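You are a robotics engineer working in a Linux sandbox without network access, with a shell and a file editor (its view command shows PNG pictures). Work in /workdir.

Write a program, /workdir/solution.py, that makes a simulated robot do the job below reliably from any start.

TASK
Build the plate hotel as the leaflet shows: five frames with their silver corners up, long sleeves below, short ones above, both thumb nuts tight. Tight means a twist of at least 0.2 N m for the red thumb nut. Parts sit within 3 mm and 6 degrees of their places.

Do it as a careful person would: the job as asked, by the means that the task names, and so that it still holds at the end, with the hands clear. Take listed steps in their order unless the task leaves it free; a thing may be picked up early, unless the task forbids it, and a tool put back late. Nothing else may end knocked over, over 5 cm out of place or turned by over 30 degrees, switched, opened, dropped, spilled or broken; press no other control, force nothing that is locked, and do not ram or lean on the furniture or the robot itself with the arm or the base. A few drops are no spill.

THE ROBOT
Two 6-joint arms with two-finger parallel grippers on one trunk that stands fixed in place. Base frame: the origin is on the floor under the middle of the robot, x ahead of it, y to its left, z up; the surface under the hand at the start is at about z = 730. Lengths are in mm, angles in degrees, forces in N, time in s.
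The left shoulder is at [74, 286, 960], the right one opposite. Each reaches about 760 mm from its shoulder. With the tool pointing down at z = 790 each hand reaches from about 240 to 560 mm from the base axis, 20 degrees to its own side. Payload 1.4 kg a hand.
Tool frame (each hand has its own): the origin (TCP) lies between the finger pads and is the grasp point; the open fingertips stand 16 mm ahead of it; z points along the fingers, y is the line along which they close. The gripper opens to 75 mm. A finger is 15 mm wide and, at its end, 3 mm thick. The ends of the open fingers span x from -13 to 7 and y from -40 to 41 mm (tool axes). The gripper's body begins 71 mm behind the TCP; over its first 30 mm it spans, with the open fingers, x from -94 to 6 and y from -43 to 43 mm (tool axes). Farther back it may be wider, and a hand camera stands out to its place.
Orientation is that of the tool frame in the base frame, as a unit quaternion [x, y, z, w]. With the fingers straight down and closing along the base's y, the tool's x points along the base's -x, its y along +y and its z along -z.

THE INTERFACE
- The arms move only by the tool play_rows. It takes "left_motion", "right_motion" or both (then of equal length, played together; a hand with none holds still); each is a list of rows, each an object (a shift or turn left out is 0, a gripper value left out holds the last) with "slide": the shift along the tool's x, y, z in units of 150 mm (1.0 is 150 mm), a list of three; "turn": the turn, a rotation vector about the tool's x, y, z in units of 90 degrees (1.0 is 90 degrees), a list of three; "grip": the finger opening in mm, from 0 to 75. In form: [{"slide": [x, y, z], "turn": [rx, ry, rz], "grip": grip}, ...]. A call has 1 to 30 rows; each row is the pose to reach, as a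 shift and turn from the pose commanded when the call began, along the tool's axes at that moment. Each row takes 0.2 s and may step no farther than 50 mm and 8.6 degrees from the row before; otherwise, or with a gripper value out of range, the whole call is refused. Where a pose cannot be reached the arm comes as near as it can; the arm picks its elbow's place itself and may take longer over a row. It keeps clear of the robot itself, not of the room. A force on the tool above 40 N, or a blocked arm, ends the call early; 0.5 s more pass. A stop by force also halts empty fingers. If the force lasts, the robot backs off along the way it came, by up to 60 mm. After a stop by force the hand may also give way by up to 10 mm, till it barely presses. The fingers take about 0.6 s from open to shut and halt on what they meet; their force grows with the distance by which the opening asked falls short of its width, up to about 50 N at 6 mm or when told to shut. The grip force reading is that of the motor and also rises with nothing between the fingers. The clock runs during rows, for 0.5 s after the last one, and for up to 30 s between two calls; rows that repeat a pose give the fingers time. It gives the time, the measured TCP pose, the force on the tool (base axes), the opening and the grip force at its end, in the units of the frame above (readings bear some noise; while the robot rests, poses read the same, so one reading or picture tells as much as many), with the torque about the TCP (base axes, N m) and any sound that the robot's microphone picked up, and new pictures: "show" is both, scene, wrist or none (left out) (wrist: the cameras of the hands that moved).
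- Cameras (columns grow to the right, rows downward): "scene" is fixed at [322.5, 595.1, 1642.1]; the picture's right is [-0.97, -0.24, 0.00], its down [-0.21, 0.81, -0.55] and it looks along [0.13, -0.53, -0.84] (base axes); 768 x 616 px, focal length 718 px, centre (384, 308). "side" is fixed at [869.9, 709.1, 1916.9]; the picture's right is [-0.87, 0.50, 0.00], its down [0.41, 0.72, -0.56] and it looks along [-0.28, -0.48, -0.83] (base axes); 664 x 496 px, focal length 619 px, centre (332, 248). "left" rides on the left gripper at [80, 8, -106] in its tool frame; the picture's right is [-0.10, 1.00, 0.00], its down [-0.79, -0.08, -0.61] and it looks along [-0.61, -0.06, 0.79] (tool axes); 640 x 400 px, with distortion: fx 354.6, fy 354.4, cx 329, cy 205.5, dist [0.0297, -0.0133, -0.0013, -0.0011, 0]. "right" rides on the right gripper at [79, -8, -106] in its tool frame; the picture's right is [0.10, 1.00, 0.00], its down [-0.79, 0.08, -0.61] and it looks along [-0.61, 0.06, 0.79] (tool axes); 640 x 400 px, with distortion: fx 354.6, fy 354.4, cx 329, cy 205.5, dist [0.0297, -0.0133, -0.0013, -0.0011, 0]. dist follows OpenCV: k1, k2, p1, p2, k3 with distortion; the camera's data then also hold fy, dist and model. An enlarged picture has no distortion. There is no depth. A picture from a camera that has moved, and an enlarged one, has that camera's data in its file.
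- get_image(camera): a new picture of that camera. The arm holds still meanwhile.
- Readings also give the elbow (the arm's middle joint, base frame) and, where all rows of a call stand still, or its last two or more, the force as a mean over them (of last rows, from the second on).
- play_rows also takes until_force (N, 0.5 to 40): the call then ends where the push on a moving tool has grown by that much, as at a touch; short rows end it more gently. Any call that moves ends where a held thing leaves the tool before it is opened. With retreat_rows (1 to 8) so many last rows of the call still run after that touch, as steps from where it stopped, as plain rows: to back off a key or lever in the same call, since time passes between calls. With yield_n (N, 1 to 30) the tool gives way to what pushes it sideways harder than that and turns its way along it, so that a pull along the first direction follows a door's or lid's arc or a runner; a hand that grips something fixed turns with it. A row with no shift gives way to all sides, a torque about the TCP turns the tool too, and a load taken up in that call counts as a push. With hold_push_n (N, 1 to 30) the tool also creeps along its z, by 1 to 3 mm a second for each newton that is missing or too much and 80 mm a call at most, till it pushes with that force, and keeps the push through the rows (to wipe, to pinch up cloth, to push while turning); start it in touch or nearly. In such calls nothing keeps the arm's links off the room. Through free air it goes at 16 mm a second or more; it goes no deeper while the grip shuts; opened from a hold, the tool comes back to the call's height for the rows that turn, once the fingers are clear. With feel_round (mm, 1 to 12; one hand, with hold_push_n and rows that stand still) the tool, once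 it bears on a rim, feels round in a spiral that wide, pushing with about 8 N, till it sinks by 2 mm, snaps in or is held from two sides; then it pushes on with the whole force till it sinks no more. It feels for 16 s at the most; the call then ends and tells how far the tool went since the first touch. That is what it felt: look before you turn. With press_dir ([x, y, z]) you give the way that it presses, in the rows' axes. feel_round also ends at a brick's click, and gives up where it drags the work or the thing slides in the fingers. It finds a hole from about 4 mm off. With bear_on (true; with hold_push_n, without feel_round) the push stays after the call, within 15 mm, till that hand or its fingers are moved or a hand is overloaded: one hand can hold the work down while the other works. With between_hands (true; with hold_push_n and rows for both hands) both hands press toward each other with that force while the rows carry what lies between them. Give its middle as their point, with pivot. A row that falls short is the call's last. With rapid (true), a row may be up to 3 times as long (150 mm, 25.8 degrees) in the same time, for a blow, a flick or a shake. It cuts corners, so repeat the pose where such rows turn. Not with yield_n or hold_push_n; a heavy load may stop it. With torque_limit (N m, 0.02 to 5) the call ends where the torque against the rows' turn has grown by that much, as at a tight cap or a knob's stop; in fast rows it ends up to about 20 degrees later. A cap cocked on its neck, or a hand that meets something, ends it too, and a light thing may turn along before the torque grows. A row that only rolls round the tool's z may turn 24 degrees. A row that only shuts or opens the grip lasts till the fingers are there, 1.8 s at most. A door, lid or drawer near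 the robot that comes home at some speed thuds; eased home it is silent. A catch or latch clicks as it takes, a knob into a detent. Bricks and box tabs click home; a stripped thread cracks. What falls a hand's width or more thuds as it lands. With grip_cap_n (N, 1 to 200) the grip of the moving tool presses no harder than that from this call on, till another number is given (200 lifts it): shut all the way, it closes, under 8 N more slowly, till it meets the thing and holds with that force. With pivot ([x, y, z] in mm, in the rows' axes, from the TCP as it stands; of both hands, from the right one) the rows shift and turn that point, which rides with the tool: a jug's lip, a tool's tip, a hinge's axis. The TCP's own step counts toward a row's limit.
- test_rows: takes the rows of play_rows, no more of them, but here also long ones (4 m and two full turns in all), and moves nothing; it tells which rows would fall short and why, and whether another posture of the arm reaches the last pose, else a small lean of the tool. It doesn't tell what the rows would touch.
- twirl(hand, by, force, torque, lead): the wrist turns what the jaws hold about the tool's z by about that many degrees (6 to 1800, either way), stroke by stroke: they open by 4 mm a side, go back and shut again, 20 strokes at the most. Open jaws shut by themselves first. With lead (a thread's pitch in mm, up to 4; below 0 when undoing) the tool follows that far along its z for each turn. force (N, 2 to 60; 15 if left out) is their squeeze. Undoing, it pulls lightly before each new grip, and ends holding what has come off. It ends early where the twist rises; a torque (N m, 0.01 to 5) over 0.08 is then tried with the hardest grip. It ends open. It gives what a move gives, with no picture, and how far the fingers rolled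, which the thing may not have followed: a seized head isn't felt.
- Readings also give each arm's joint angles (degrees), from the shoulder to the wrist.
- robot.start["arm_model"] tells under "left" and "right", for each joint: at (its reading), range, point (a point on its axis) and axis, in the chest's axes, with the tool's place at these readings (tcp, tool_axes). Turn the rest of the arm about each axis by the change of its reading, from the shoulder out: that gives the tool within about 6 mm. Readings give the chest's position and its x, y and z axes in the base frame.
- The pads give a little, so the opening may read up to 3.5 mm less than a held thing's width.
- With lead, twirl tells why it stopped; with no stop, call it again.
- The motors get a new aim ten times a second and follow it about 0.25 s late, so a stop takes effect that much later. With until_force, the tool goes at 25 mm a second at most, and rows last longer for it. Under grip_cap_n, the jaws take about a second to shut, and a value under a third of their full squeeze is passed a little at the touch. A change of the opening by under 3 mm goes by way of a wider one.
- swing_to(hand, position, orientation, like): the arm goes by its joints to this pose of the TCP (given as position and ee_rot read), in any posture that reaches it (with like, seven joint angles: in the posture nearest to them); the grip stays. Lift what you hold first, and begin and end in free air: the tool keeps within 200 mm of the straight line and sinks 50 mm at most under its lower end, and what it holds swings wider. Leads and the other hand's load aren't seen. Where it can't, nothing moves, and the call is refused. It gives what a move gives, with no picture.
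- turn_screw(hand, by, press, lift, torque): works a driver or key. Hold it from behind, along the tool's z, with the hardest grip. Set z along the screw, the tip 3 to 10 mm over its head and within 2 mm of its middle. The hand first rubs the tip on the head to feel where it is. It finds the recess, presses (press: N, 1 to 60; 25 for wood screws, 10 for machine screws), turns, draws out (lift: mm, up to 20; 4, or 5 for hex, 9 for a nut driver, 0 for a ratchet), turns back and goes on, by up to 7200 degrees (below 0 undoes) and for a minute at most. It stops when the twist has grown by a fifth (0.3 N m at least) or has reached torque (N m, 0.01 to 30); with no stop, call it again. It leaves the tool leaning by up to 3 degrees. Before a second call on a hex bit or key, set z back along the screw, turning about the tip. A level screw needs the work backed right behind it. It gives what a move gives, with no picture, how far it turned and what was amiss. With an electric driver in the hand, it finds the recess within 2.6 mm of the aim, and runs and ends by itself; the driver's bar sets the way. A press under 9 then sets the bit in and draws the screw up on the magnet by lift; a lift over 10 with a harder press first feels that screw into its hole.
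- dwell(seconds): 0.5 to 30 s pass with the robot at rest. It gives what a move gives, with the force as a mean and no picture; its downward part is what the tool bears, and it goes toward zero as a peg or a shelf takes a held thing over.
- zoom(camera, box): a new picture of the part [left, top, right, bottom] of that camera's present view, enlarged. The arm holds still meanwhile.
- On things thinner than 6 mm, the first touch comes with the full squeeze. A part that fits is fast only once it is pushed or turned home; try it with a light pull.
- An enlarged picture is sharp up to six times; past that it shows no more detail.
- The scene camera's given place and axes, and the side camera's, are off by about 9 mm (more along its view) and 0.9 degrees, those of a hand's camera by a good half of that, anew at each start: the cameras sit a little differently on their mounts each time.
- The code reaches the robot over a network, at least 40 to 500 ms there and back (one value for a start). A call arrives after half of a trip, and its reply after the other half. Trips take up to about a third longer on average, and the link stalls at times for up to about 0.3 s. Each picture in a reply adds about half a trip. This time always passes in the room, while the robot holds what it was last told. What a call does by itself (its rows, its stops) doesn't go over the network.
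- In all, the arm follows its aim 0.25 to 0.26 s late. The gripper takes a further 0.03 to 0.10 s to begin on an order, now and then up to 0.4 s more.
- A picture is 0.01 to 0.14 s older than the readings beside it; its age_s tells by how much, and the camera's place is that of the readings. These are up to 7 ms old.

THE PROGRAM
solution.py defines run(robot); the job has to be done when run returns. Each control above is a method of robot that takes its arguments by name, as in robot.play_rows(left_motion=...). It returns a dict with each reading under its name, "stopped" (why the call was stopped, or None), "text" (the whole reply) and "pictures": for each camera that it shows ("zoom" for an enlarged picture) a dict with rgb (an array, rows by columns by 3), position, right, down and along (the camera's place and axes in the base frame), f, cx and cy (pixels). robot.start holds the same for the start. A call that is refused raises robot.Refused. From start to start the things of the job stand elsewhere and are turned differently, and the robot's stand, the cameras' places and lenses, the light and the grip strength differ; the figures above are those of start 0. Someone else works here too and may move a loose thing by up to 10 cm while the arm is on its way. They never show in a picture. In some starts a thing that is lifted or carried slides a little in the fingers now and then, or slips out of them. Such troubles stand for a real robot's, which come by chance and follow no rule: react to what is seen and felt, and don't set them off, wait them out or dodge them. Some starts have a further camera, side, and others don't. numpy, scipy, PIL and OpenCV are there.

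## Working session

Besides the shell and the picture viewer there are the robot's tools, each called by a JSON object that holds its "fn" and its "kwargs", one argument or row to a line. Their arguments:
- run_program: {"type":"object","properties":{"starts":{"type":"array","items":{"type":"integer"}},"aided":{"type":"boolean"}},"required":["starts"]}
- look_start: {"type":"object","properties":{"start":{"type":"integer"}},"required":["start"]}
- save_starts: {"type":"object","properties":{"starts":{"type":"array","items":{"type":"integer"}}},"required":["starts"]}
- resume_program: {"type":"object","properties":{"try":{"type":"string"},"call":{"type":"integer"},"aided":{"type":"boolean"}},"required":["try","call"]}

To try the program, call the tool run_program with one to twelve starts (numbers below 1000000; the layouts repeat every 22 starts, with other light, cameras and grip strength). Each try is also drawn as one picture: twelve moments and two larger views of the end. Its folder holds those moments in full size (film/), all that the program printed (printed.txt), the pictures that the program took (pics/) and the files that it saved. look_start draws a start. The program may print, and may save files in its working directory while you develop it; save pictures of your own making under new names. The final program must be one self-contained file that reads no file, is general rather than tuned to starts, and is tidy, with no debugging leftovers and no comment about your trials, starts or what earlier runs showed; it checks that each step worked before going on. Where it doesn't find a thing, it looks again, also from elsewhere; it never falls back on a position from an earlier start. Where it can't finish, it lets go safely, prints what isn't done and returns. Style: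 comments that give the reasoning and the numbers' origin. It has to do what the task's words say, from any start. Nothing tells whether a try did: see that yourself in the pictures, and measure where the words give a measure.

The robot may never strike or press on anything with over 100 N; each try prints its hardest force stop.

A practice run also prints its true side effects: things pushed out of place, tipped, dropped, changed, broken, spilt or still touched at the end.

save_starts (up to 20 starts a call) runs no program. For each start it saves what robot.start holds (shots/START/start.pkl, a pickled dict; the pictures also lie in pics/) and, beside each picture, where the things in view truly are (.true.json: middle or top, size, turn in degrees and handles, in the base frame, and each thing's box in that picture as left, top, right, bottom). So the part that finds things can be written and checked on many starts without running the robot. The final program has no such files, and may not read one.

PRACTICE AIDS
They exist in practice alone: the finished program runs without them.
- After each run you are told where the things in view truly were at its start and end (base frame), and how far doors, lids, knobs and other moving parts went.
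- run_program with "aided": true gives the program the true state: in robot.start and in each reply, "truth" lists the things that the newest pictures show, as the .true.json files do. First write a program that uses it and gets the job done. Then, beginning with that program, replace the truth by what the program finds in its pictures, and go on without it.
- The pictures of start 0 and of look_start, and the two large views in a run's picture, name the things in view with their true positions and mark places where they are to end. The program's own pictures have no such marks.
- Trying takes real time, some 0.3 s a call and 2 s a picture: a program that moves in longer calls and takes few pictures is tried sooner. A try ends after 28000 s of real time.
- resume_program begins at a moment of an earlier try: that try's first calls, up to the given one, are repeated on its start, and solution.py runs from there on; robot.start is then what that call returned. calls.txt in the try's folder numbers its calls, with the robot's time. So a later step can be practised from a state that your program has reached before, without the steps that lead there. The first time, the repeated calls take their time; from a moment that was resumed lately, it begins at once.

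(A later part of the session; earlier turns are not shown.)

```bash
cd /workdir/dev; cat m7.py
```

```text
# ---------------------------------------------------------------- the job

# The leaflet's order, from the base up.
ORDER = ['frame', 'long', 'long'] * 2 + ['frame', 'short', 'short'] * 2 + ['frame', 'nut', 'nut']
NAMES = {'plate': 'peg plate', 'base': 'base', 'frame': 'frame', 'long': 'long sleeve', 'short': 'short sleeve',
         'nut': 'thumb nut'}
# In kg, from how far the arms sag under them.
MASS = {'frame': .25, 'long': .02, 'short': .01, 'nut': .01}
# The force in N with which each hand has to pull for the base to slide, from how far the arms lag.
DRAG = 4.5
# The rods' pitch in mm, and how high a nut's foot is when its thread first bites; both were measured on the kit.
THREAD, BITE = 1.25, ROD_TOP - 5
# The twist in N m at which a nut counts as tight: the 0.2 that is asked for, and the reading's noise on top.
TIGHT = .28
# So many steps may pass without a part being fitted; a mishap counts four.
PATIENCE = 32
# Pad place, azimuth and tilt for the left hand: out of the other's way, and places to look over the table from.
PARKED = (320, 320, 1070), 0, 20
LOOKOUTS = [((400, 250, 900), 10, 5), ((420, 200, 1010), -35, 10), ((380, 330, 860), 25, 15),
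            ((280, 170, 980), -60, -5), ((500, 300, 960), 0, 15), ((300, 380, 930), 50, -10),
            ((560, 200, 930), -60, 25), ((290, 200, 880), -85, 5)]


class Job(Rig):
    """The steps of the job.  Each checks its outcome, and raises a Mishap where that isn't as planned."""

    def __init__(self, robot):
        super().__init__(robot)
        if hasattr(self, 'tight'): return  # DEV
        self.tight, self.hold, self.searched, self.turns = set(), None, False, list(SIGN)

    # -- looking

    def survey(self, camera, view=None):
        """Bring the belief up to date with a camera's picture.  Gives the parts that it showed."""
        view = view or self.look(camera)
        if camera in SIGN and self.world.held(camera) is None:
            self.world.see_fingers(view)
        seen = self.world.survey(view)
        show(self, view)  # DEV
        return seen

    def posture(self, side, place):
        """The joint angles for one of the named places, mirrored for the right hand."""
        (x, y, z), azimuth, tilt = place
        return ik(side, tool([x, y * SIGN[side], z], azimuth * SIGN[side] * DEG, tilt * DEG))[0]

    def park(self, *sides):
        for side in sides:
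            self.travel(side, self.posture(side, PARKED))

    def look_from(self, side, place):
        """Look over the table from a lookout, if that is free."""
        q = self.posture(side, place)
        if self.world.clearance(balls(side, q[None], 75), arm=OTHER[side])[0] > 25:
            self.travel(side, q, grip=75)
            self.survey(side)

    def get_ready(self):
        """Find the parts.  Seeing the same ones from several postures also shows how each arm's readings err."""
        world = self.world
        if world.parts: return resumed(self)  # DEV
        for side in SIGN:
            world.see_fingers(self.views[side])
        for camera in sorted(self.views, key=lambda name: name in SIGN):
            world.survey(self.views[camera])
            show(self, self.views[camera])  # DEV
        self.park(*SIGN)
        for side in SIGN:
            for place in LOOKOUTS[:4]:
                self.look_from(side, place)
            self.park(side)
        for camera in self.views:
            self.survey(camera)

    def inspect(self, camera, points):
        """A close picture, from a hand, of some points at the hotel."""
        world = self.world
        self.travel(camera, world.viewpoint(camera, points, world.joints(OTHER[camera])), grip=75)
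        world.loosen(world.base(), 1, 0, .5)
        view = self.look(camera)
        world.see(view, world.base())
        return view

    def find_on_rod(self, part, side, foot):
        """Look for a part on a side's rod with its foot about so high.  Gives the height found, or None if lost."""
        world = self.world
        world.put(part, world.seat(part.kind, side, foot), (.4, 1.5, .2, .3), world.base())
        for camera in (OTHER[side], side):
            view = self.inspect(camera, apply(world.where(part), part.shape.marks))
            before = world.x.copy(), world.P.copy()
            seen, height = world.see(view, part, .55).taken, world.where(part)[2, 3] - TABLE
            show(self, view, 'confirm')  # DEV
            say('  found at', height, foot, seen)  # DEV
            # The bare base looks much like a frame that lies 7 mm or more too low.
            if seen and abs(height - foot) < 4.5:
                return height
            world.x, world.P = before
            world.distrust(camera)
        world.forget(part)
        return None

    def check_on_rod(self, part, side, foot):
        """The height at which a part is seen that has to be on a side's rod."""
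        height = self.find_on_rod(part, side, foot)
        if height is None:
            self.world.lose(part)
            raise Mishap('the %s is not seen at its place on the rod' % NAMES[part.kind])
        return height

    def find_on_tip(self, part, side):
        """Look for a part that has come to rest on a side's rod tip.  It counts as loose, to be fetched off.

        A frame may also hang with one hole on its rod, where that jams: 5 to 10 degrees down."""
        world = self.world
        perch = lambda lean: world.seat(part.kind, side, ROD_TOP - 2 - SPAN * abs(lean)) @ pose(R=about(1, lean))
        for camera in (OTHER[side], side):
            view = self.inspect(camera, apply(perch(0), part.shape.marks))
            for lean in (0, -4, 4, -8, 8):
                world.put(part, perch(lean * DEG * (part.kind == 'frame')), (3, 2.5, 1.5, 2))
                if world.see(view, part, .7).taken:
                    show(self, view, 'tip')  # DEV
                    say('  perched', untwist(inv(perch(0)) @ world.where(part)))  # DEV
                    return
            show(self, view, 'tip')  # DEV
            world.forget(part)

    def find_astray(self):
        """Whether a look from all round finds a fallen frame off its seat.

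        It may lie aslant or on other dark parts, where no single view tells its pose."""
        world, part = self.world, Part('frame')
        points = np.r_[world.fallen['frame'][:2], TABLE] + corners(-80, 80, -80, 80, 0, 100)
        self.park(*SIGN)
        sights = [world.sight(self.zoom(camera, points, 110)) for camera in self.views if camera not in SIGN]
        for side in SIGN:
            for close in (False, True, True):
                busy = world.joints(OTHER[side])
                self.travel(side, world.viewpoint(side, points, busy) if close else self.posture(side, LOOKOUTS[1]),
                            grip=75)
                view = self.look(side)
                self.survey(side, view)
                sights.append(world.sight(view))
                world.distrust(side)
            self.park(side)
        T = world.fallen_frame(sights) if 'frame' in world.missing() else None
        if T is None:
            return False
        world.failed_views, side = [], world.due()[0]
        holes = apply(inv(world.seat('frame', side, world.top(side))) @ T, [(-SPAN, 0, 9), (SPAN, 0, 9)])
        if norm(abs(holes) - [SPAN, 0, 9]).max() < 9 and self.find_on_rod(part, side, world.top(side)) is not None:
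            return False
        world.put(part, T, (3, 3, 2, 3))
        part.votes = 2
        return True

    def search(self, kind):
        """Look for what is missing: at the rods, where a part may have slipped on, then all over the table."""
        world, self.searched = self.world, True
        if kind in world.fallen:
            # What made the part fall may have pushed the base, too.
            world.base().votes = 1
            for side in SIGN:
                self.look_from(side, LOOKOUTS[1])
        if 'frame' in world.fallen and 'frame' in world.missing() and self.find_astray():
            return
        if kind in world.fallen:
            for side in world.due()[:1 if kind == 'frame' else 2]:
                if kind in world.missing():
                    self.find_on_rod(Part(kind), side, BITE if kind == 'nut' else world.top(side))
                if kind in world.missing():
                    self.find_on_tip(Part(kind), side)
        for place, side in product(LOOKOUTS, SIGN):
            if world.missing():
                self.look_from(side, place)
            for camera in set(self.views) - set(SIGN) if world.missing() else ():
                self.survey(camera)

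    # -- taking and setting down

    def pinch(self, hold):
        """Shut a hand on a part, after a last look from just above.  Gives the tool pose that it was to have."""
        world, part, side, grasp, self.hold = self.world, hold.part, hold.side, hold.grasp, hold
        say('take', part.kind, side, hold.stance[:3, 3], 'cost', hold.cost, 'tilt', np.arccos(-(hold.stance @ grasp.coming)[2, 2]) / DEG, 'width', grasp.width, 'pitch', pitch_of(hold.stance), grasp.use, grasp.opening)  # DEV
        self.park(OTHER[side])
        self.travel(side, ik(side, grasp.before(hold.pose, HOVER))[0], grip=grasp.opening)
        world.loosen(part, 3, .3, 3, .3)
        view = self.look(side)
        if part not in self.survey(side, view):
            world.disbelieve(part)
            raise Mishap('the %s is not where it was' % NAMES[part.kind])
        if part.kind in ('frame', 'nut') and world.turned_over(view, part):
            raise Mishap('the %s lies the other way up' % NAMES[part.kind])
        stance = min(world.stances(part, side), key=lambda T: norm(norm((T - hold.stance)[:3, :3])))
        if norm(stance[:3, 3] - hold.stance[:3, 3]) > 12 or abs(stance - hold.stance)[:3, :3].max() > .2:
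            raise Mishap('the %s has been moved' % NAMES[part.kind])
        hold.stance, T = stance, stance @ grasp.coming
        hold.pose = T
        self.go(side, grasp.before(T, 9), 20)
        self.go(side, T, 5)
        # A finger that touches a standing sleeve 4 mm before the other would tip it over; a frame just slides.
        weights = np.diag([.4, .4, .75] if part.kind == 'frame' else [.6, .85, .7]) @ about(2, -yaw_of(T))
        if self.trim(side, T, [PAD], 1.2, 4, weights) > 3.5:
            raise Mishap('the fingers do not get round the %s' % NAMES[part.kind])
        # To tow a frame, the pads needn't lie flat on it.
        if not (self.shut([side], grasp.width) or grasp.use == 'tow' and self.arms[side].opening > 12):
            say('  shut', self.arms[side].opening)  # DEV
            part.votes = 1
            raise Mishap('the fingers missed the %s' % NAMES[part.kind])
        say('  shut', self.arms[side].opening, self.reply[side + '_gripper_force'])  # DEV
        return T

    def take(self, hold, goal=None):
        """Pick a part up, and measure how it sits in the hand.  After a mishap it goes back, or on to its goal."""
        world, part, side, grasp, T = self.world, hold.part, hold.side, hold.grasp, self.pinch(hold)
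        hold.stance = hold.stance if goal is None else goal
        # The fingers centre the part between them; along their pads it stays where it stood.
        off = (apply(inv(world.where(side)), apply(T, PAD)) - PAD) * [1, 0, 1]
        world.put(part, world.where(side) @ pose(off) @ inv(grasp.held), self.unsure(part, 1), side)
        self.arms[side].load = MASS[part.kind] * GRAVITY, part.rest[:3, 3]
        self.go(side, shifted(T, 15 * UP), 8)
        self.rise(side, HOVER - 15, 20)
        self.check_hold(side, grasp.width)

    def tow(self, hold):
        """Slide a frame nearer that lies too far off to be lifted."""
        T, shift = self.pinch(hold), self.world.towing(hold)
        say('tow', shift)  # DEV
        self.go(hold.side, shifted(T, shift + UP), 8, free=False)
        self.grip([hold.side], hold.grasp.opening)
        self.world.put(hold.part, shifted(hold.stance, shift), (8, .1, 8, .05))
        self.rise(hold.side, HOVER, 18)
        self.survey(hold.side)

    @staticmethod
    def unsure(part, times):
        """Doubt about a held part's pose.  A frame is held by one end, so a small turn moves its middle."""
        return np.array([2.5, 2.5, 1.5, 2] if part.kind == 'frame' else [1.2, 1.2, 2, 2]) * times

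    def check_hold(self, side, width):
        """Look at a held part.  It may have slid, so the search is wider than the doubt about it."""
        world, part = self.world, self.world.held(side)
        view = self.look(side)
        world.loosen(part, *self.unsure(part, .5))
        if self.grips(side, width) and not world.see(view, part).taken:
            world.loosen(part, *self.unsure(part, 3))
            if not world.see(view, part).taken:
                show(self, view)  # DEV
                raise Mishap('the %s is not seen in the hand' % NAMES[part.kind])
        show(self, view)  # DEV
        if not self.grips(side, width):
            raise Mishap('the %s has slipped out' % NAMES[part.kind])
        return view

    def placing(self, side, T):
        """The tool pose that has the held part at T."""
        return T @ inv(self.world.where(self.world.held(side))) @ self.world.where(side)

    def let_go(self, side, opening, T, doubt, holder=None):
        """Open a hand; what it held is expected to come to rest at T."""
        part = self.world.held(side)
        self.arms[side].load = NO_LOAD
        self.grip([side], opening)
        self.world.put(part, T, doubt, holder)

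    def set_down(self, side, T, opening):
        """Put the held part at T.  If it is among the rods it first goes straight up, over their tips."""
        world, part = self.world, self.world.held(side)
        if world.headroom(part) > 0:
            self.rise(side, world.headroom(part), 12)
        self.travel(side, ik(side, self.placing(side, shifted(T, HOVER * UP)))[0])
        self.go(side, self.placing(side, shifted(T, 7 * UP)), 18)
        self.go(side, self.placing(side, shifted(T, -1.5 * UP)), 3, free=False)
        if leans(part, T):
            self.let_go(side, opening, toppled(T), (15, .3, 10, .3))
            self.go(side, backed(world.where(side)), 5, free=False)
        else:
            self.let_go(side, opening, toppled(T) if part.kind == 'frame' else T, (4, .3, 4, .3))
        self.rise(side, HOVER, 18)
        self.survey(side)

    def fetch(self, part, sides, keep):
        """Put a part where it is out of the way and easy to take; what hinders that goes first."""
        world = self.world
        for _ in range(3):
            holds = world.fetching(part)
            if not holds or not holds[0].blockers:
                break
            part, sides, keep = holds[0].blockers[0], SIGN, keep + [(Cloud(holds[0].cloud), np.eye(4))]
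        if holds and holds[0].grasp.use == 'tow' and not holds[0].blockers:
            return self.tow(holds[0])
        holds = [hold for hold in holds if hold.grasp.use != 'tow']
        # A nut that has fallen over is first stood up, by quarter turns, for whichever hand.
< truncated lines 296-377 >
...nk', off().ravel(), self.arms[side].lag() / DEG)  # DEV
            if off()[:, 2].max() > -wanted and norm(off()[:, :2]).max() < 5:
                self.jiggle(side, apply(inv(world.where(side)) @ world.where(part), hole))
        say('  sunk', off().ravel(), self.arms[side].lag() / DEG)  # DEV
        return off()[:, 2].max() < -enough and norm(off()[:, :2]).max() < 7

    def thread(self, side, grasp):
        """Put the held part on its rod, or a frame on both, and follow it down as far as the hand can."""
        world, part, other = self.world, self.world.held(side), OTHER[side]
        kind, holes = part.kind, np.array([(SPAN, 0, 0), (-SPAN, 0, 0)] if part.kind == 'frame' else [(0., 0, 0)])
        held = lambda: inv(world.where(part)) @ world.where(side)
        cost, azimuth = world.threading(kind, side, held(), grasp.width)
        if cost == np.inf:
            raise Mishap('the %s sits badly in the hand' % NAMES[kind])
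        at = lambda foot: world.seat(kind, side, foot, azimuth) @ held()
        tips = lambda: apply(world.seat(kind, side, ROD_TOP, azimuth), holes)
        points = np.concatenate([tips() + h * UP for h in (-30, -10, 8)] + [
            apply(world.seat(kind, side, ROD_TOP + 7, azimuth), part.shape.marks)])

        def lined_up():
            """Measure and trim in turn.  The chamfers catch a rod from 2.5 mm off; the trim may use half of that."""
            for _ in range(4):
                if not self.measure_at_rod(side, grasp.width, points):
                    return False
                before = apply(world.where(part), holes)
                left = self.trim(side, at(ROD_TOP + 7), apply(inv(held()), holes), .8, 4, np.diag([1, 1, .2]))
                say('  left', left, 'moved', norm(apply(world.where(part), holes) - before).max())  # DEV
                if left < 1.3 and norm(apply(world.where(part), holes) - before).max() < 6:
                    break
            return left < 2.5

        self.travel(side, ik(side, at(ROD_TOP + 24))[0])
        for _ in range(4):
            self.travel(other, world.viewpoint(other, points, ik(side, at(ROD_TOP + 7))[0]), grip=75)
            self.go(side, at(ROD_TOP + 8), 8)
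            if lined_up() and self.drop_on(side, holes, tips()):
                break
            self.rise(side, 18 + (tips() - apply(world.where(part), holes))[:, 2].max(), 8)
            self.take_charge(side)
            world.distrust(other)
        else:
            raise Mishap('the %s does not go on its rod' % NAMES[kind])
        opening, grip, seat = grasp.width + 14, held(), world.top(side)
        if kind == 'nut':
            # A first turn, with a light push, starts the thread, so that the nut can't wobble when it is let go.
            turned = np.clip(world.stroke(side, grip)[1], azimuth - 60 * DEG, azimuth)
            self.park(other)
            self.shut([side], grasp.width, 20)
            self.turn(side, grip, BITE - 2, azimuth, turned, free=False)
            self.let_go(side, opening, world.seat(kind, side, BITE), (.4, 1.5, .2, .3), world.base())
            self.turn(side, grip, BITE, turned, azimuth)
            return self.rise(side, 25, 15)
        foot = world.depth(side, grip, kind, azimuth, opening)
        self.go(side, at(foot), 12, free=False)
        say('  down to', foot, 'seat', seat, world.where(part)[2, 3] - TABLE, self.arms[side].strain() / DEG)  # DEV
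        self.let_go(side, opening, world.seat(kind, side, seat), (.4, .3, .2, .3), world.base())
        self.go(side, world.seat(kind, side, ROD_TOP + 12, azimuth) @ grip, 20, free=False)
        self.check_on_rod(part, side, seat)

    # -- the nuts

    def turn(self, side, held, foot, a, b, **options):
        """Swing a hand round its rod from one azimuth to another, as if it held a nut with its foot so high."""
        path = ik(side, self.world.seat('nut', side, foot, np.linspace(a, b, 25)) @ held)[0]
        self.follow({side: paced(side, path, 30.)}, **options)

    def screw(self, nut, side):
        """Turn a nut down stroke by stroke, till the twist on it is high enough.

        twirl would need the tool upright over the rod, which is out of reach."""
        world, seat, width = self.world, self.world.top(side) - nut.shape.height, 2 * nut.shape.radius
        # A steeper hand grips the nut better, a flatter one has longer strokes.
        held = max((holding((3, 0, 14.5), 0, tilt * DEG) for tilt in (22, 30, 38, 46, 52)),
                   key=lambda held: np.ptp(world.stroke(side, held)) - 1.6 * np.arccos(-held[2, 2]))
        first, last = world.stroke(side, held)
        if first - last < 30 * DEG:
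            raise Mishap('the %s hand has no room to turn its nut' % side)
        here = middle = (first + last) / 2
        foot = max(world.where(nut)[2, 3] - TABLE, seat)
        say('screw', side, first / DEG, last / DEG, foot, np.arccos(-held[2, 2]) / DEG)  # DEV

        def hover():
            self.park(OTHER[side])
            self.travel(side, ik(side, world.seat('nut', side, foot + 28, middle) @ held)[0], grip=width + 15)

        hover()
        world.loosen(world.base(), 1, 0, .5)
        view = self.look(side)
        self.survey(side, view)
        if not world.see(view, nut).taken:
            self.check_on_rod(nut, side, foot)
            hover()
        show(self, view, 'nut')  # DEV
        foot = max(world.where(nut)[2, 3] - TABLE, seat)
        self.go(side, world.seat('nut', side, foot, middle) @ held, 10)

        def swing(azimuth, **options):
            """Turn the hand to an azimuth.  Gives the torque about the rod that is read there."""
            nonlocal here
            self.turn(side, held, foot, here, azimuth, **options)
            here = azimuth
            return self.reply[side + '_wrist_torque'][2]

        def stroke(azimuths, squeeze, limit):
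            """Grip, turn piece by piece till the twist passes the limit, and let go.

            Gives the last twist, and whether the pads slid."""
            nonlocal foot
            swing(azimuths[0])
            goal = world.seat('nut', side, foot, here) @ held
            say('  pad off', apply(held @ inv(goal) @ world.where(side), PAD) - apply(held, PAD), 'room', ik(side, goal)[1])  # DEV
            if norm(apply(world.where(side), PAD) - apply(goal, PAD)) > 4:
                self.go(side, goal, 5)
            if not self.shut([side], width, squeeze):
                raise Mishap('the fingers missed the thumb nut')
            axis = lambda: (world.where(side) @ inv(held))[:2, 3]
            gripped = axis()
            for azimuth in azimuths[1:]:
                twist = swing(azimuth, free=False) - zero
                # Pads that slide round a fast nut roll the hand aside, and off the nut after some 10 mm.
                slid = norm(axis() - gripped) > 5.5
                say('  turned', foot, azimuth / DEG, self.arms[side].opening, self.reply[side + '_gripper_force'], axis() - gripped, untwist(inv(world.seat('nut', side, foot, here)) @ world.where(side) @ inv(held))[:3], 'twist', twist, zero, nut_truth(self, side) if len(azimuths) > 2 else '')  # DEV
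                if twist > limit or slid:
                    break
            # The pads give and creep, so the nut follows only nine tenths of a stroke.
            foot = max(foot - .9 * THREAD * (azimuths[0] - here) / (2 * np.pi), seat)
            world.put(nut, world.seat('nut', side, foot), (.3, 1, 0, .3), world.base())
            self.grip([side], width + 15)
            return twist, slid

        # Once the nut is down the twist grows by 0.007 N m a degree, so it is read every 30 degrees, at last every 10.
        long = np.linspace(first, last, 2 + int((first - last) / (30.1 * DEG)))
        short = middle + np.linspace(15, -15, 4) * DEG
        # The joints' friction shows in the torque that is read, so a stroke with open fingers gives its zero.
        zero = np.mean([swing(azimuth) for azimuth in short][1:])
        # Long strokes with a light grip run the nut down, short firm ones tighten it.
        # The pads slip at 0.012 N m for each newton, so the thread can't be stripped.
        # Two firm strokes in a row have to pass TIGHT, so that one stray reading doesn't end the work.
        resisted, confirmed = False, 0
        for _ in range(12 + int(3 * np.pi * (foot + 1 - seat) / THREAD / (first - last))):
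            twist, slid = stroke(short, 40, TIGHT) if resisted else stroke(long, 20, TIGHT / 2)
            confirmed = (confirmed + 1) * (resisted and twist > TIGHT)
            resisted = slid or twist > TIGHT / 2
            if confirmed == 2:
                break
        else:
            raise Mishap('the thumb nut does not get tight')
        swing(middle)
        self.rise(side, 30, 15)
        if self.check_on_rod(nut, side, seat) > seat + 2.5:
            raise Mishap('the thumb nut is not seen down on the frame')
        self.tight.add(side)

    # -- the whole

    def step(self):
        """Do the next thing: search, tighten a nut, make room, move the base, fetch a part or fit one."""
        world, self.hold = self.world, None
        self.survey('scene')
        for arm in self.arms.values():
            # Rows are shifts from the last command, so an error in that would stay; each step starts afresh.
            arm.astray = True
        kind = ORDER[min(len(world.stack()), len(ORDER) - 1)]
        if world.missing() and not self.searched:
            return self.search(kind)
        for owed, count in world.owed.items():
            if world.count(owed) < count:
                raise Mishap('a %s that has gone astray is not to be found' % NAMES[owed])
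        world.wary = False
        for side in set(SIGN) - self.tight:
            for part in world.threaded(side):
                if part.kind == 'nut':
                    return self.screw(part, side)
        for needed in (*SINGLE, kind):
            if not world.loose(needed):
                raise Mishap('no %s is to be found' % NAMES[needed])
        way, hauls, chores = world.station()
        keep = [(YARD, T) for T in (way[::2] if hauls else way[:1])]
        astray = [part for part in world.loose('frame') if world.astray(part)]
        if astray:
            # What the frame has fallen on may come to light.
            self.searched = False
            return self.fetch(astray[0], SIGN, keep)
        world.owed = {}
        if chores:
            return self.fetch(chores[0], SIGN, keep)
        if hauls:
            return self.drag(way, hauls)
        best = {(part, side): world.best_hold(part, side) for part in world.loose(kind) for side in SIGN}
        # Of parts that come in pairs, each arm takes first what the other could not use.
        worth = lambda part, side: (min(best[part, side][0], 200) + norm(world.middle(part) - root(side)) / 50
                                    - (kind != 'frame') * min(best[part, OTHER[side]][0], 200) / 3)
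        part, side = min(product(world.loose(kind), world.due()), key=lambda pair: worth(*pair))
        hold = best[part, side][1]
        if hold is None:
            return self.fetch(part, [side], keep)
        if hold.blockers:
            return self.fetch(hold.blockers[0], SIGN, keep + [(Cloud(hold.cloud), np.eye(4))])
        self.take(hold)
        self.thread(side, hold.grasp)

    def recover(self):
        """Get both hands free and empty: a part that is still held goes back to where it was taken."""
        world = self.world
        for side, arm in self.arms.items():
            if world.held(side) and arm.opening < 9:
                world.lose(world.held(side))
            if not world.held(side):
                arm.load = NO_LOAD
            self.take_charge(side)
            if not world.held(side) and arm.opening < 50:
                self.grip([side], arm.opening + 18)
        for side, arm in self.arms.items():
            if world.held(side):
                self.park(OTHER[side])
                self.set_down(side, self.hold.stance, arm.opening + 18)
        # One arm may be in the other's way, so they take turns at going first.
        self.turns.reverse()
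        self.park(*self.turns)

    def attempt(self, action):
        """Whether an action went without a mishap.  Whatever went wrong, the hands are still to be brought clear."""
        try:
            action()
            return True
        except Exception as mishap:
            if not isinstance(mishap, (Mishap, self.robot.Refused)): import traceback; say('CRASH', traceback.format_exc())  # DEV
            print('At %.0f s: %s.' % (self.reply['t'], mishap))
            say('MISHAP', mishap)  # DEV
            self.world.failed_holds += [self.hold] if self.hold and action == self.step else []
            self.searched = False
            return False

    def lower(self, side):
        """Bring what a hand holds straight down till it rests on something."""
        world = self.world
        part = world.held(side)
        height = apply(world.where(part), part.shape.skin)[:, 2].min() - TABLE
        self.go(side, shifted(world.where(side), -height * UP), 10, free=False, until_force=15)

    def build(self):
        """Step on till both nuts are tight or patience runs out, then leave the hands empty and clear."""
        world = self.world
        progress = lambda: len(world.stack()) + len(self.tight)
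        fine, patience = self.attempt(self.get_ready), PATIENCE
        while len(self.tight) < 2 and patience > 0:
            keep_state(self, fine)  # DEV
            before = progress()
            fine = self.attempt(self.step if fine else self.recover)
            patience -= 1 if fine else 4
            if progress() > before:
                patience, world.failed_views, world.failed_sites, world.mirages = PATIENCE, [], [], []
        if not self.attempt(self.recover):
            for side in SIGN:
                if world.held(side):
                    self.attempt(lambda: self.lower(side))
                    self.attempt(lambda: self.grip([side], 75))
                    world.lose(world.held(side))
            self.attempt(self.recover)

    def report(self):
        """Print what isn't done."""
        undone = ['%s (part %d of %d) not fitted' % (NAMES[kind], i + 1, len(ORDER))
                  for i, kind in enumerate(ORDER) if i >= len(self.world.stack())]
        undone += ['%s thumb nut not tight' % side for side in SIGN if side not in self.tight]
        if undone:
            print('Not done: %s.' % '; '.join(undone))
        else:
            print('The plate hotel is built and both thumb nuts are tight.')


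def run(robot):
    job = Job(counted(robot)); hooked(job)  # DEV
    try:  # DEV
        job.build()  # DEV
        job.report()  # DEV
    except SystemExit:  # DEV
        pass  # DEV
    finally:  # DEV
        finish(job)  # DEV
    return  # DEV
    job = Job(robot)
    job.build()
    job.report()
```

```bash
cd /workdir/dev; sed -n 283,414p m6.py
```

```text
        T = self.where(self.base()) @ pose([0, 0, foot], about(2, (self.end(side) < 0) * np.pi))
        return T if kind == 'frame' else pose(apply(T, [SPAN, 0, 0]), about(2, np.asarray(azimuth, float)))

    def postures(self, side, T):
        """Joint angles for tool poses, and a cost that grows toward the ends of reach and is endless beyond."""
        q, room = ik(side, T)
        read = q - self.x[self.slots[side, 'zero']]
        spare = np.minimum(read - LOW, HIGH - read).min(-1) / DEG
        cost = 150 / np.maximum(room, 1) + 40 / np.maximum(spare, 1) + 8 * q[..., 4] ** 2
        return q, np.where((room > 7) & (spare > 4) & (abs(q[..., 4]) < 65 * DEG), cost, np.inf)

    def cloud(self, side, q):
        """Balls of an arm with what it now holds."""
        part = self.held(side)
        held = [] if part is None else [apply(inv(self.where(side)) @ self.where(part), part.shape.skin)]
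        return balls(side, q, self.arms[side].opening, *held)

    def room_gaps(self, cloud):
        """Distances from the table and the trunk, and from the walls and the leaflet as they stand about the peg plate.

        The leaflet leans back from somewhere beyond 295 mm."""
        gaps = [cloud[..., 2] - TABLE, box_distance(cloud[..., :3], TRUNK) - 12]
        if self.room() is not None:
            x, y, z = apply(inv(self.room()), cloud[..., :3]).transpose(2, 0, 1)
            gaps += [488 - abs(y), np.maximum(295 + z / 5 - x, -90 - y)]
        return np.minimum((gaps - cloud[..., 3]).min(2), FAR)

    def gaps(self, cloud, but=(), arm=None):
        """Distances from each piece of the room, from each part that no hand holds, and from an arm as it stands."""
        gaps = [gap(cloud, *self.solid(p)) for p in self.parts if p.holder not in SIGN and p not in but]
        if self.wary:
            # What has just been lost may hang on the rods.
            gaps.append(gap(cloud, TOWER, self.where(self.base())))
        if arm:
            gaps.append(gap(cloud, Cloud(self.cloud(arm, self.joints(arm)[None])[0] + [0, 0, 0, 12])))
        return np.array([*self.room_gaps(cloud), *gaps])

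    def clearance(self, cloud, but=(), arm=None):
        return self.gaps(cloud, but, arm).min(0)

    def route(self, side, goal):
        """The shortest clear way to a posture, by a raised and drawn-in one near each end; None if there is none."""
        ends, stops = np.array([self.joints(side), goal]), []
        gaps = lambda q: self.gaps(self.cloud(side, q), arm=OTHER[side])
        moves = np.array(np.meshgrid([0, -50, -110, -190], [0, -70, 70], [0, 40, 90, 160, 250])).reshape(3, -1).T
        for q in ends:
            vias = pose(moves @ about(2, q[0]).T) @ fk(side, q)
            vias, cost = self.postures(side, np.r_[vias[1:], tool(vias[:, :3, 3], q[0], 25 * DEG)])
            vias = vias[np.isfinite(cost)]
            stops.append(np.r_[[q], vias[gaps(vias).min(0) > 12]])
        # An end that seems to overlap one thing gives no licence to touch another.
        least, tips = gaps(ends), fk(side, ends)[:, :3, 3]
        least = np.minimum(least, least.min(0).clip(4))[:, None]

        @lru_cache(None)
        def shortfall(a, b):
            """The way should keep 22 mm clear, except near its ends, where it must only not come closer."""
            q = paced(side, np.array([a, b]), 14.)
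            wanted = (least - 2 + .25 * norm(fk(side, q)[:, None, :3, 3] - tips)).min(2).clip(None, 22)
            return ((wanted - gaps(q)) / wanted.clip(4)).max()

        paths = np.stack(np.broadcast_arrays(ends[0], stops[0][:, None], stops[1], goal), 2).reshape(-1, 4, 6)
        paths = paths[norm(np.diff(paths, axis=1) * [2, 2, 1.5, 1, 1, .7]).sum(1).argsort()[:2500]]
        for leeway in (0, .4, .8):
            for path in paths:
                if all(shortfall(tuple(path[i]), tuple(path[i + 1])) <= leeway for i in (0, 2, 1)):
                    return path
        return None

    def headroom(self, part):
        """How far a part has to go straight up to be clear of the rods; 0 if it is not among them."""
        X = apply(inv(self.where(self.base())) @ self.where(part), part.shape.skin)
        among = (TOWER.distance(X) < 1) & (X[:, 2] > SHAPES['base'].height)
        return among.any() * (ROD_TOP + 15 - X[:, 2].min())

    def astray(self, part):
        """Whether a part is a frame that lies on its head, steeply aslant or on the hotel."""
        return part.kind == 'frame' and (self.where(part)[2, 2] < .95 or self.headroom(part) > 0)

    def stances(self, part, side):
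        """The poses that a part may be taken to stand at, as it looks alike in all of them."""
        T, middle = self.where(part), self.middle(part)
        if part.kind == 'frame':
            return T @ pose(R=about(2, np.array([0, np.pi])))
        if abs(T[2, 2]) < .7:
            turn = about(2, np.arctan2(T[1, 2], T[0, 2])) @ about(1, np.pi / 2)
            turns = np.array([turn, turn @ about(2 if part.kind == 'nut' else 0, np.pi)])
        else:
            azimuths = bearing(side, middle)[1] + np.arange(-105, 106, 15) * DEG
            turns = about(2, azimuths) @ about(1, np.pi * (T[2, 2] < 0))
        # The pads set a part straight that leans a little toward one of them; otherwise the hand has to lean with it.
        x, y, z = (T[:3, 2] @ turns).T
        turns = (turns @ about(1, np.arctan(x / z)))[abs(y) < .25]
        return pose(middle - part.shape.height / 2 * turns[..., 2], turns)

    def holds(self, part):
        """All ways in which a hand can reach a loose part without meeting anything fixed, the cheapest first.

        A hand arrives within about 3 mm, so a loose part that is nearer than that to it is in its way."""
        out, astray = [], self.astray(part)
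        lifts = np.linspace(0, max(self.headroom(part), HOVER), 5)[1:] if astray else []
        for side in SIGN:
            every = self.stances(part, side)
            pitches = [None if astray else pitch_of(T) for T in every]
            for pitch in set(pitches):
                stances = every[[p == pitch for p in pitches]]
                for grasp in grasps(part.kind, side, pitch):
                    T = stances @ grasp.coming
                    way = [T, grasp.before(T, HOVER)] + [shifted(T, lift * UP) for lift in lifts]
                    q, cost = self.postures(side, np.array(way))
                    for i in np.flatnonzero(np.isfinite(cost.sum(0))):
                        out.append(Hold(part, side, grasp, stances[i], grasp.cost + cost[:, i].max(),
                                        balls(side, q[:, i], grasp.opening).reshape(-1, 4)))
        if not out:
            return []
        cloud = np.array([hold.cloud for hold in out])
        coming = cloud[:, :2 * cloud.shape[1] // (2 + len(lifts))]
        # A part that lies where the leaflet was thought to stand shows that it isn't there.
        fixed = np.minimum(self.room_gaps(cloud)[:3].min(0), gap(coming, part.shape, self.where(part)) + 3)
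        for other in self.parts:
            if other is not part and other.holder not in SIGN:
                # The fingertips may graze what a fallen frame lies on.
                gaps = gap(cloud + [0, 0, 4 * astray, 0], *self.solid(other))
                if other.kind == 'plate':
                    fixed = np.minimum(fixed, gaps)
                for i in np.flatnonzero(gaps < 12):
                    out[i].cost += 12 - max(gaps[i], 0)
                    if other.kind == 'base' or other.holder is not None:
                        out[i].shut_in |= gaps[i] < (1 if astray else 8)
                    elif gaps[i] < 3 and other.kind != 'plate':
                        out[i].blockers.append(other)
        for hold, least in zip(out, fixed):
```

```bash
cd /workdir/dev; sed -n 292,380p m7.py; cat s9.py; cat hook_3083.py hook_3149.py
```

```text
        if holds and holds[0].grasp.use == 'tow' and not holds[0].blockers:
            return self.tow(holds[0])
        holds = [hold for hold in holds if hold.grasp.use != 'tow']
        # A nut that has fallen over is first stood up, by quarter turns, for whichever hand.
        sides = SIGN if part.kind == 'nut' and world.where(part)[2, 2] < .7 else sides
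        for hold, ending in world.endings(holds):
            T = world.spot(hold, ending, sides, keep)
            if T is not None:
                say('fetch to', T[:3, 3], yaw_of(T) / DEG, np.arccos(T[2, 2]) / DEG)  # DEV
                self.take(hold, T)
                return self.set_down(hold.side, T, hold.grasp.opening)
        # It may have been seen wrongly, so it is looked for anew; or the base may leave more room elsewhere.
        world.forget(part)
        world.failed_sites.append(world.site)
        raise Mishap('a %s cannot be fetched' % NAMES[part.kind])

    def drag(self, way, hauls):
        """Slide the base to its working place by its rods.  At over 2 kg it is too heavy to lift at full reach."""
        world, base = self.world, self.world.base()
        say('drag', way[0, :3, 3], yaw_of(way[0]) / DEG, way[-1, :3, 3], yaw_of(way[-1]) / DEG, [(h.pad, round(h.tilt / DEG), round(h.aside / DEG)) for h in hauls])  # DEV
        for haul in hauls:
            self.travel(haul.side, ik(haul.side, haul.poses(way[0], 45))[0], grip=40)
            world.loosen(base, 2, 0, 1)
            self.survey(haul.side)
        now = world.where(world.base())
        if abs(now - way[0])[:3, 3].max() > 8 or abs(wrap(yaw_of(now) - yaw_of(way[0]))) > .1:
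            raise Mishap('the base has been moved')
        self.together({haul.side: haul.poses(now[None]) for haul in hauls}, 12)
        if not self.shut(SIGN, 2 * ROD_RADIUS, 30):
            raise Mishap('the fingers missed a rod')
        # The arms are soft, so each is led by the force that its rod takes, and each leg starts from where they got to.
        for goal in way[[2, 4, 6, 8, 8]]:
            turn = wrap(yaw_of(goal) - yaw_of(now))
            moves = [((goal - now) @ haul.pad)[:3] for haul in hauls]
            if norm(moves).max() > 7:
                for haul, move in zip(hauls, moves):
                    self.arms[haul.side].load = -DRAG * move / norm(moves).max(), PAD
                self.together({haul.side: haul.poses(sweep(now, goal, turn)[1:]) for haul in hauls}, 9, free=False)
                a, b = (apply(world.where(haul.side), PALM) for haul in sorted(hauls, key=lambda haul: haul.pad[0]))
                now = flat(*(a + b)[:2] / 2, np.arctan2(*(b - a)[1::-1]))
                world.put(base, now, (5, .1, 3, .05))
                say('  dragged', (goal - now)[:3, 3], wrap(yaw_of(goal) - yaw_of(now)) / DEG, a, b)  # DEV
        for arm in self.arms.values():
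            arm.load = NO_LOAD
        self.together({haul.side: haul.poses(now[None]) for haul in hauls}, 9, free=False)
        self.grip(SIGN, 40)
        self.together({haul.side: haul.poses(now[None], 45) for haul in hauls}, 15)
        for side in SIGN:
            self.survey(side)

    # -- threading

    def measure_at_rod(self, side, width, points):
        """Measure the held part against the rods, from its own hand and, across that, from the other.

        Tells whether the other hand's enlarged picture showed the part with a rod, or a nut with the frame under it."""
        world, part, base, other = self.world, self.world.held(side), self.world.base(), OTHER[side]
        served = SIGN if part.kind == 'frame' else [side]
        # A rod is thin and may be mistaken for the gap beside it, so what is stacked right under it goes first.
        cues = [base] + list(dict.fromkeys(p for s in SIGN for p in world.threaded(s)[-1:]))
        rod = lambda s: world.see_rod(view, base, world.end(s), max(world.top(s), ROD_TOP - 70)).taken
        world.loosen(base, .7, 0, .3)
        view = self.check_hold(side, width)
        for cue in cues:
            world.see(view, cue, .7)
        rod(side)
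        show(self, view, 'rod')  # DEV
        view = self.look(other)
        for cue in cues + [part]:
            world.see(view, cue, .7)
        show(self, view, 'obs')  # DEV
        view = self.zoom(other, points, 15)
        seen = world.see(view, part).taken
        landmarks = [world.see(view, cue, .7).taken for cue in cues if part.kind == 'nut'] + [rod(s) for s in served]
        show(self, view, 'zoom')  # DEV
        return seen and any(landmarks)

    def drop_on(self, side, holes, tips):
        """Lower the held part so that its holes take the rods' tips.  Tells whether they did."""
        world, part = self.world, self.world.held(side)
        off = lambda: apply(world.where(part), holes) - tips
        # A part that has missed stops on a tip, or 3 mm lower on the thread's shoulder.  A nut drops only 5 mm in all.
        wanted, enough = (4, 2.7) if part.kind == 'nut' else (6.5, 6)
        self.sink(side, off()[:, 2].max() + (7 if part.kind == 'nut' else 11))
        for hole in np.resize(holes, (2 * len(holes), 3)):
            say('   sank', off().ravel(), self.arms[side].lag() / DEG)  # DEV
            if off()[:, 2].max() > -wanted and norm(off()[:, :2]).max() < 5:
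                self.jiggle(side, apply(inv(world.where(side)) @ world.where(part), hole))
        say('  sunk', off().ravel(), self.arms[side].lag() / DEG)  # DEV
import os,sys
os.environ['OVER']='1'
from dry import *
g['OUT'][0]=open('/dev/null','w')
j=Dry(int(sys.argv[1]));j.get_ready()
for _ in range(int(sys.argv[2])): j.step()
w=j.world;part=[p for p in w.loose('frame') if w.astray(p)][0];way,hauls,ch=w.station();keep=[(YARD,T) for T in (way[::2] if hauls else way[:1])]
print([(p.kind,w.where(p)[:2,3].round()) for p in w.parts],bool(hauls))
calls=[];old=w.handy
w.handy=lambda p,s:(calls.append(w.where(p)[:2,3].round()),old(p,s))[1]
for h,e in w.endings(w.fetching(part)):
    calls.clear();T=w.spot(h,e,SIGN,keep);t=e@h.grasp.held
    print(h.side,h.grasp.width,round(h.cost),'pick',round(np.arccos(-h.pose[2,2])/DEG),'lean',round(np.arccos(e[2,2])/DEG),'tilt',round(np.arccos(-t[2,2])/DEG),'roll',round(np.arcsin(t[2,1])/DEG),T is not None,len(calls),calls[:3])
def hook(job): drop_frame(0,[5, 2, 14],0)
def hook(job): drop_frame(3,[5, 55, 40],6)
```

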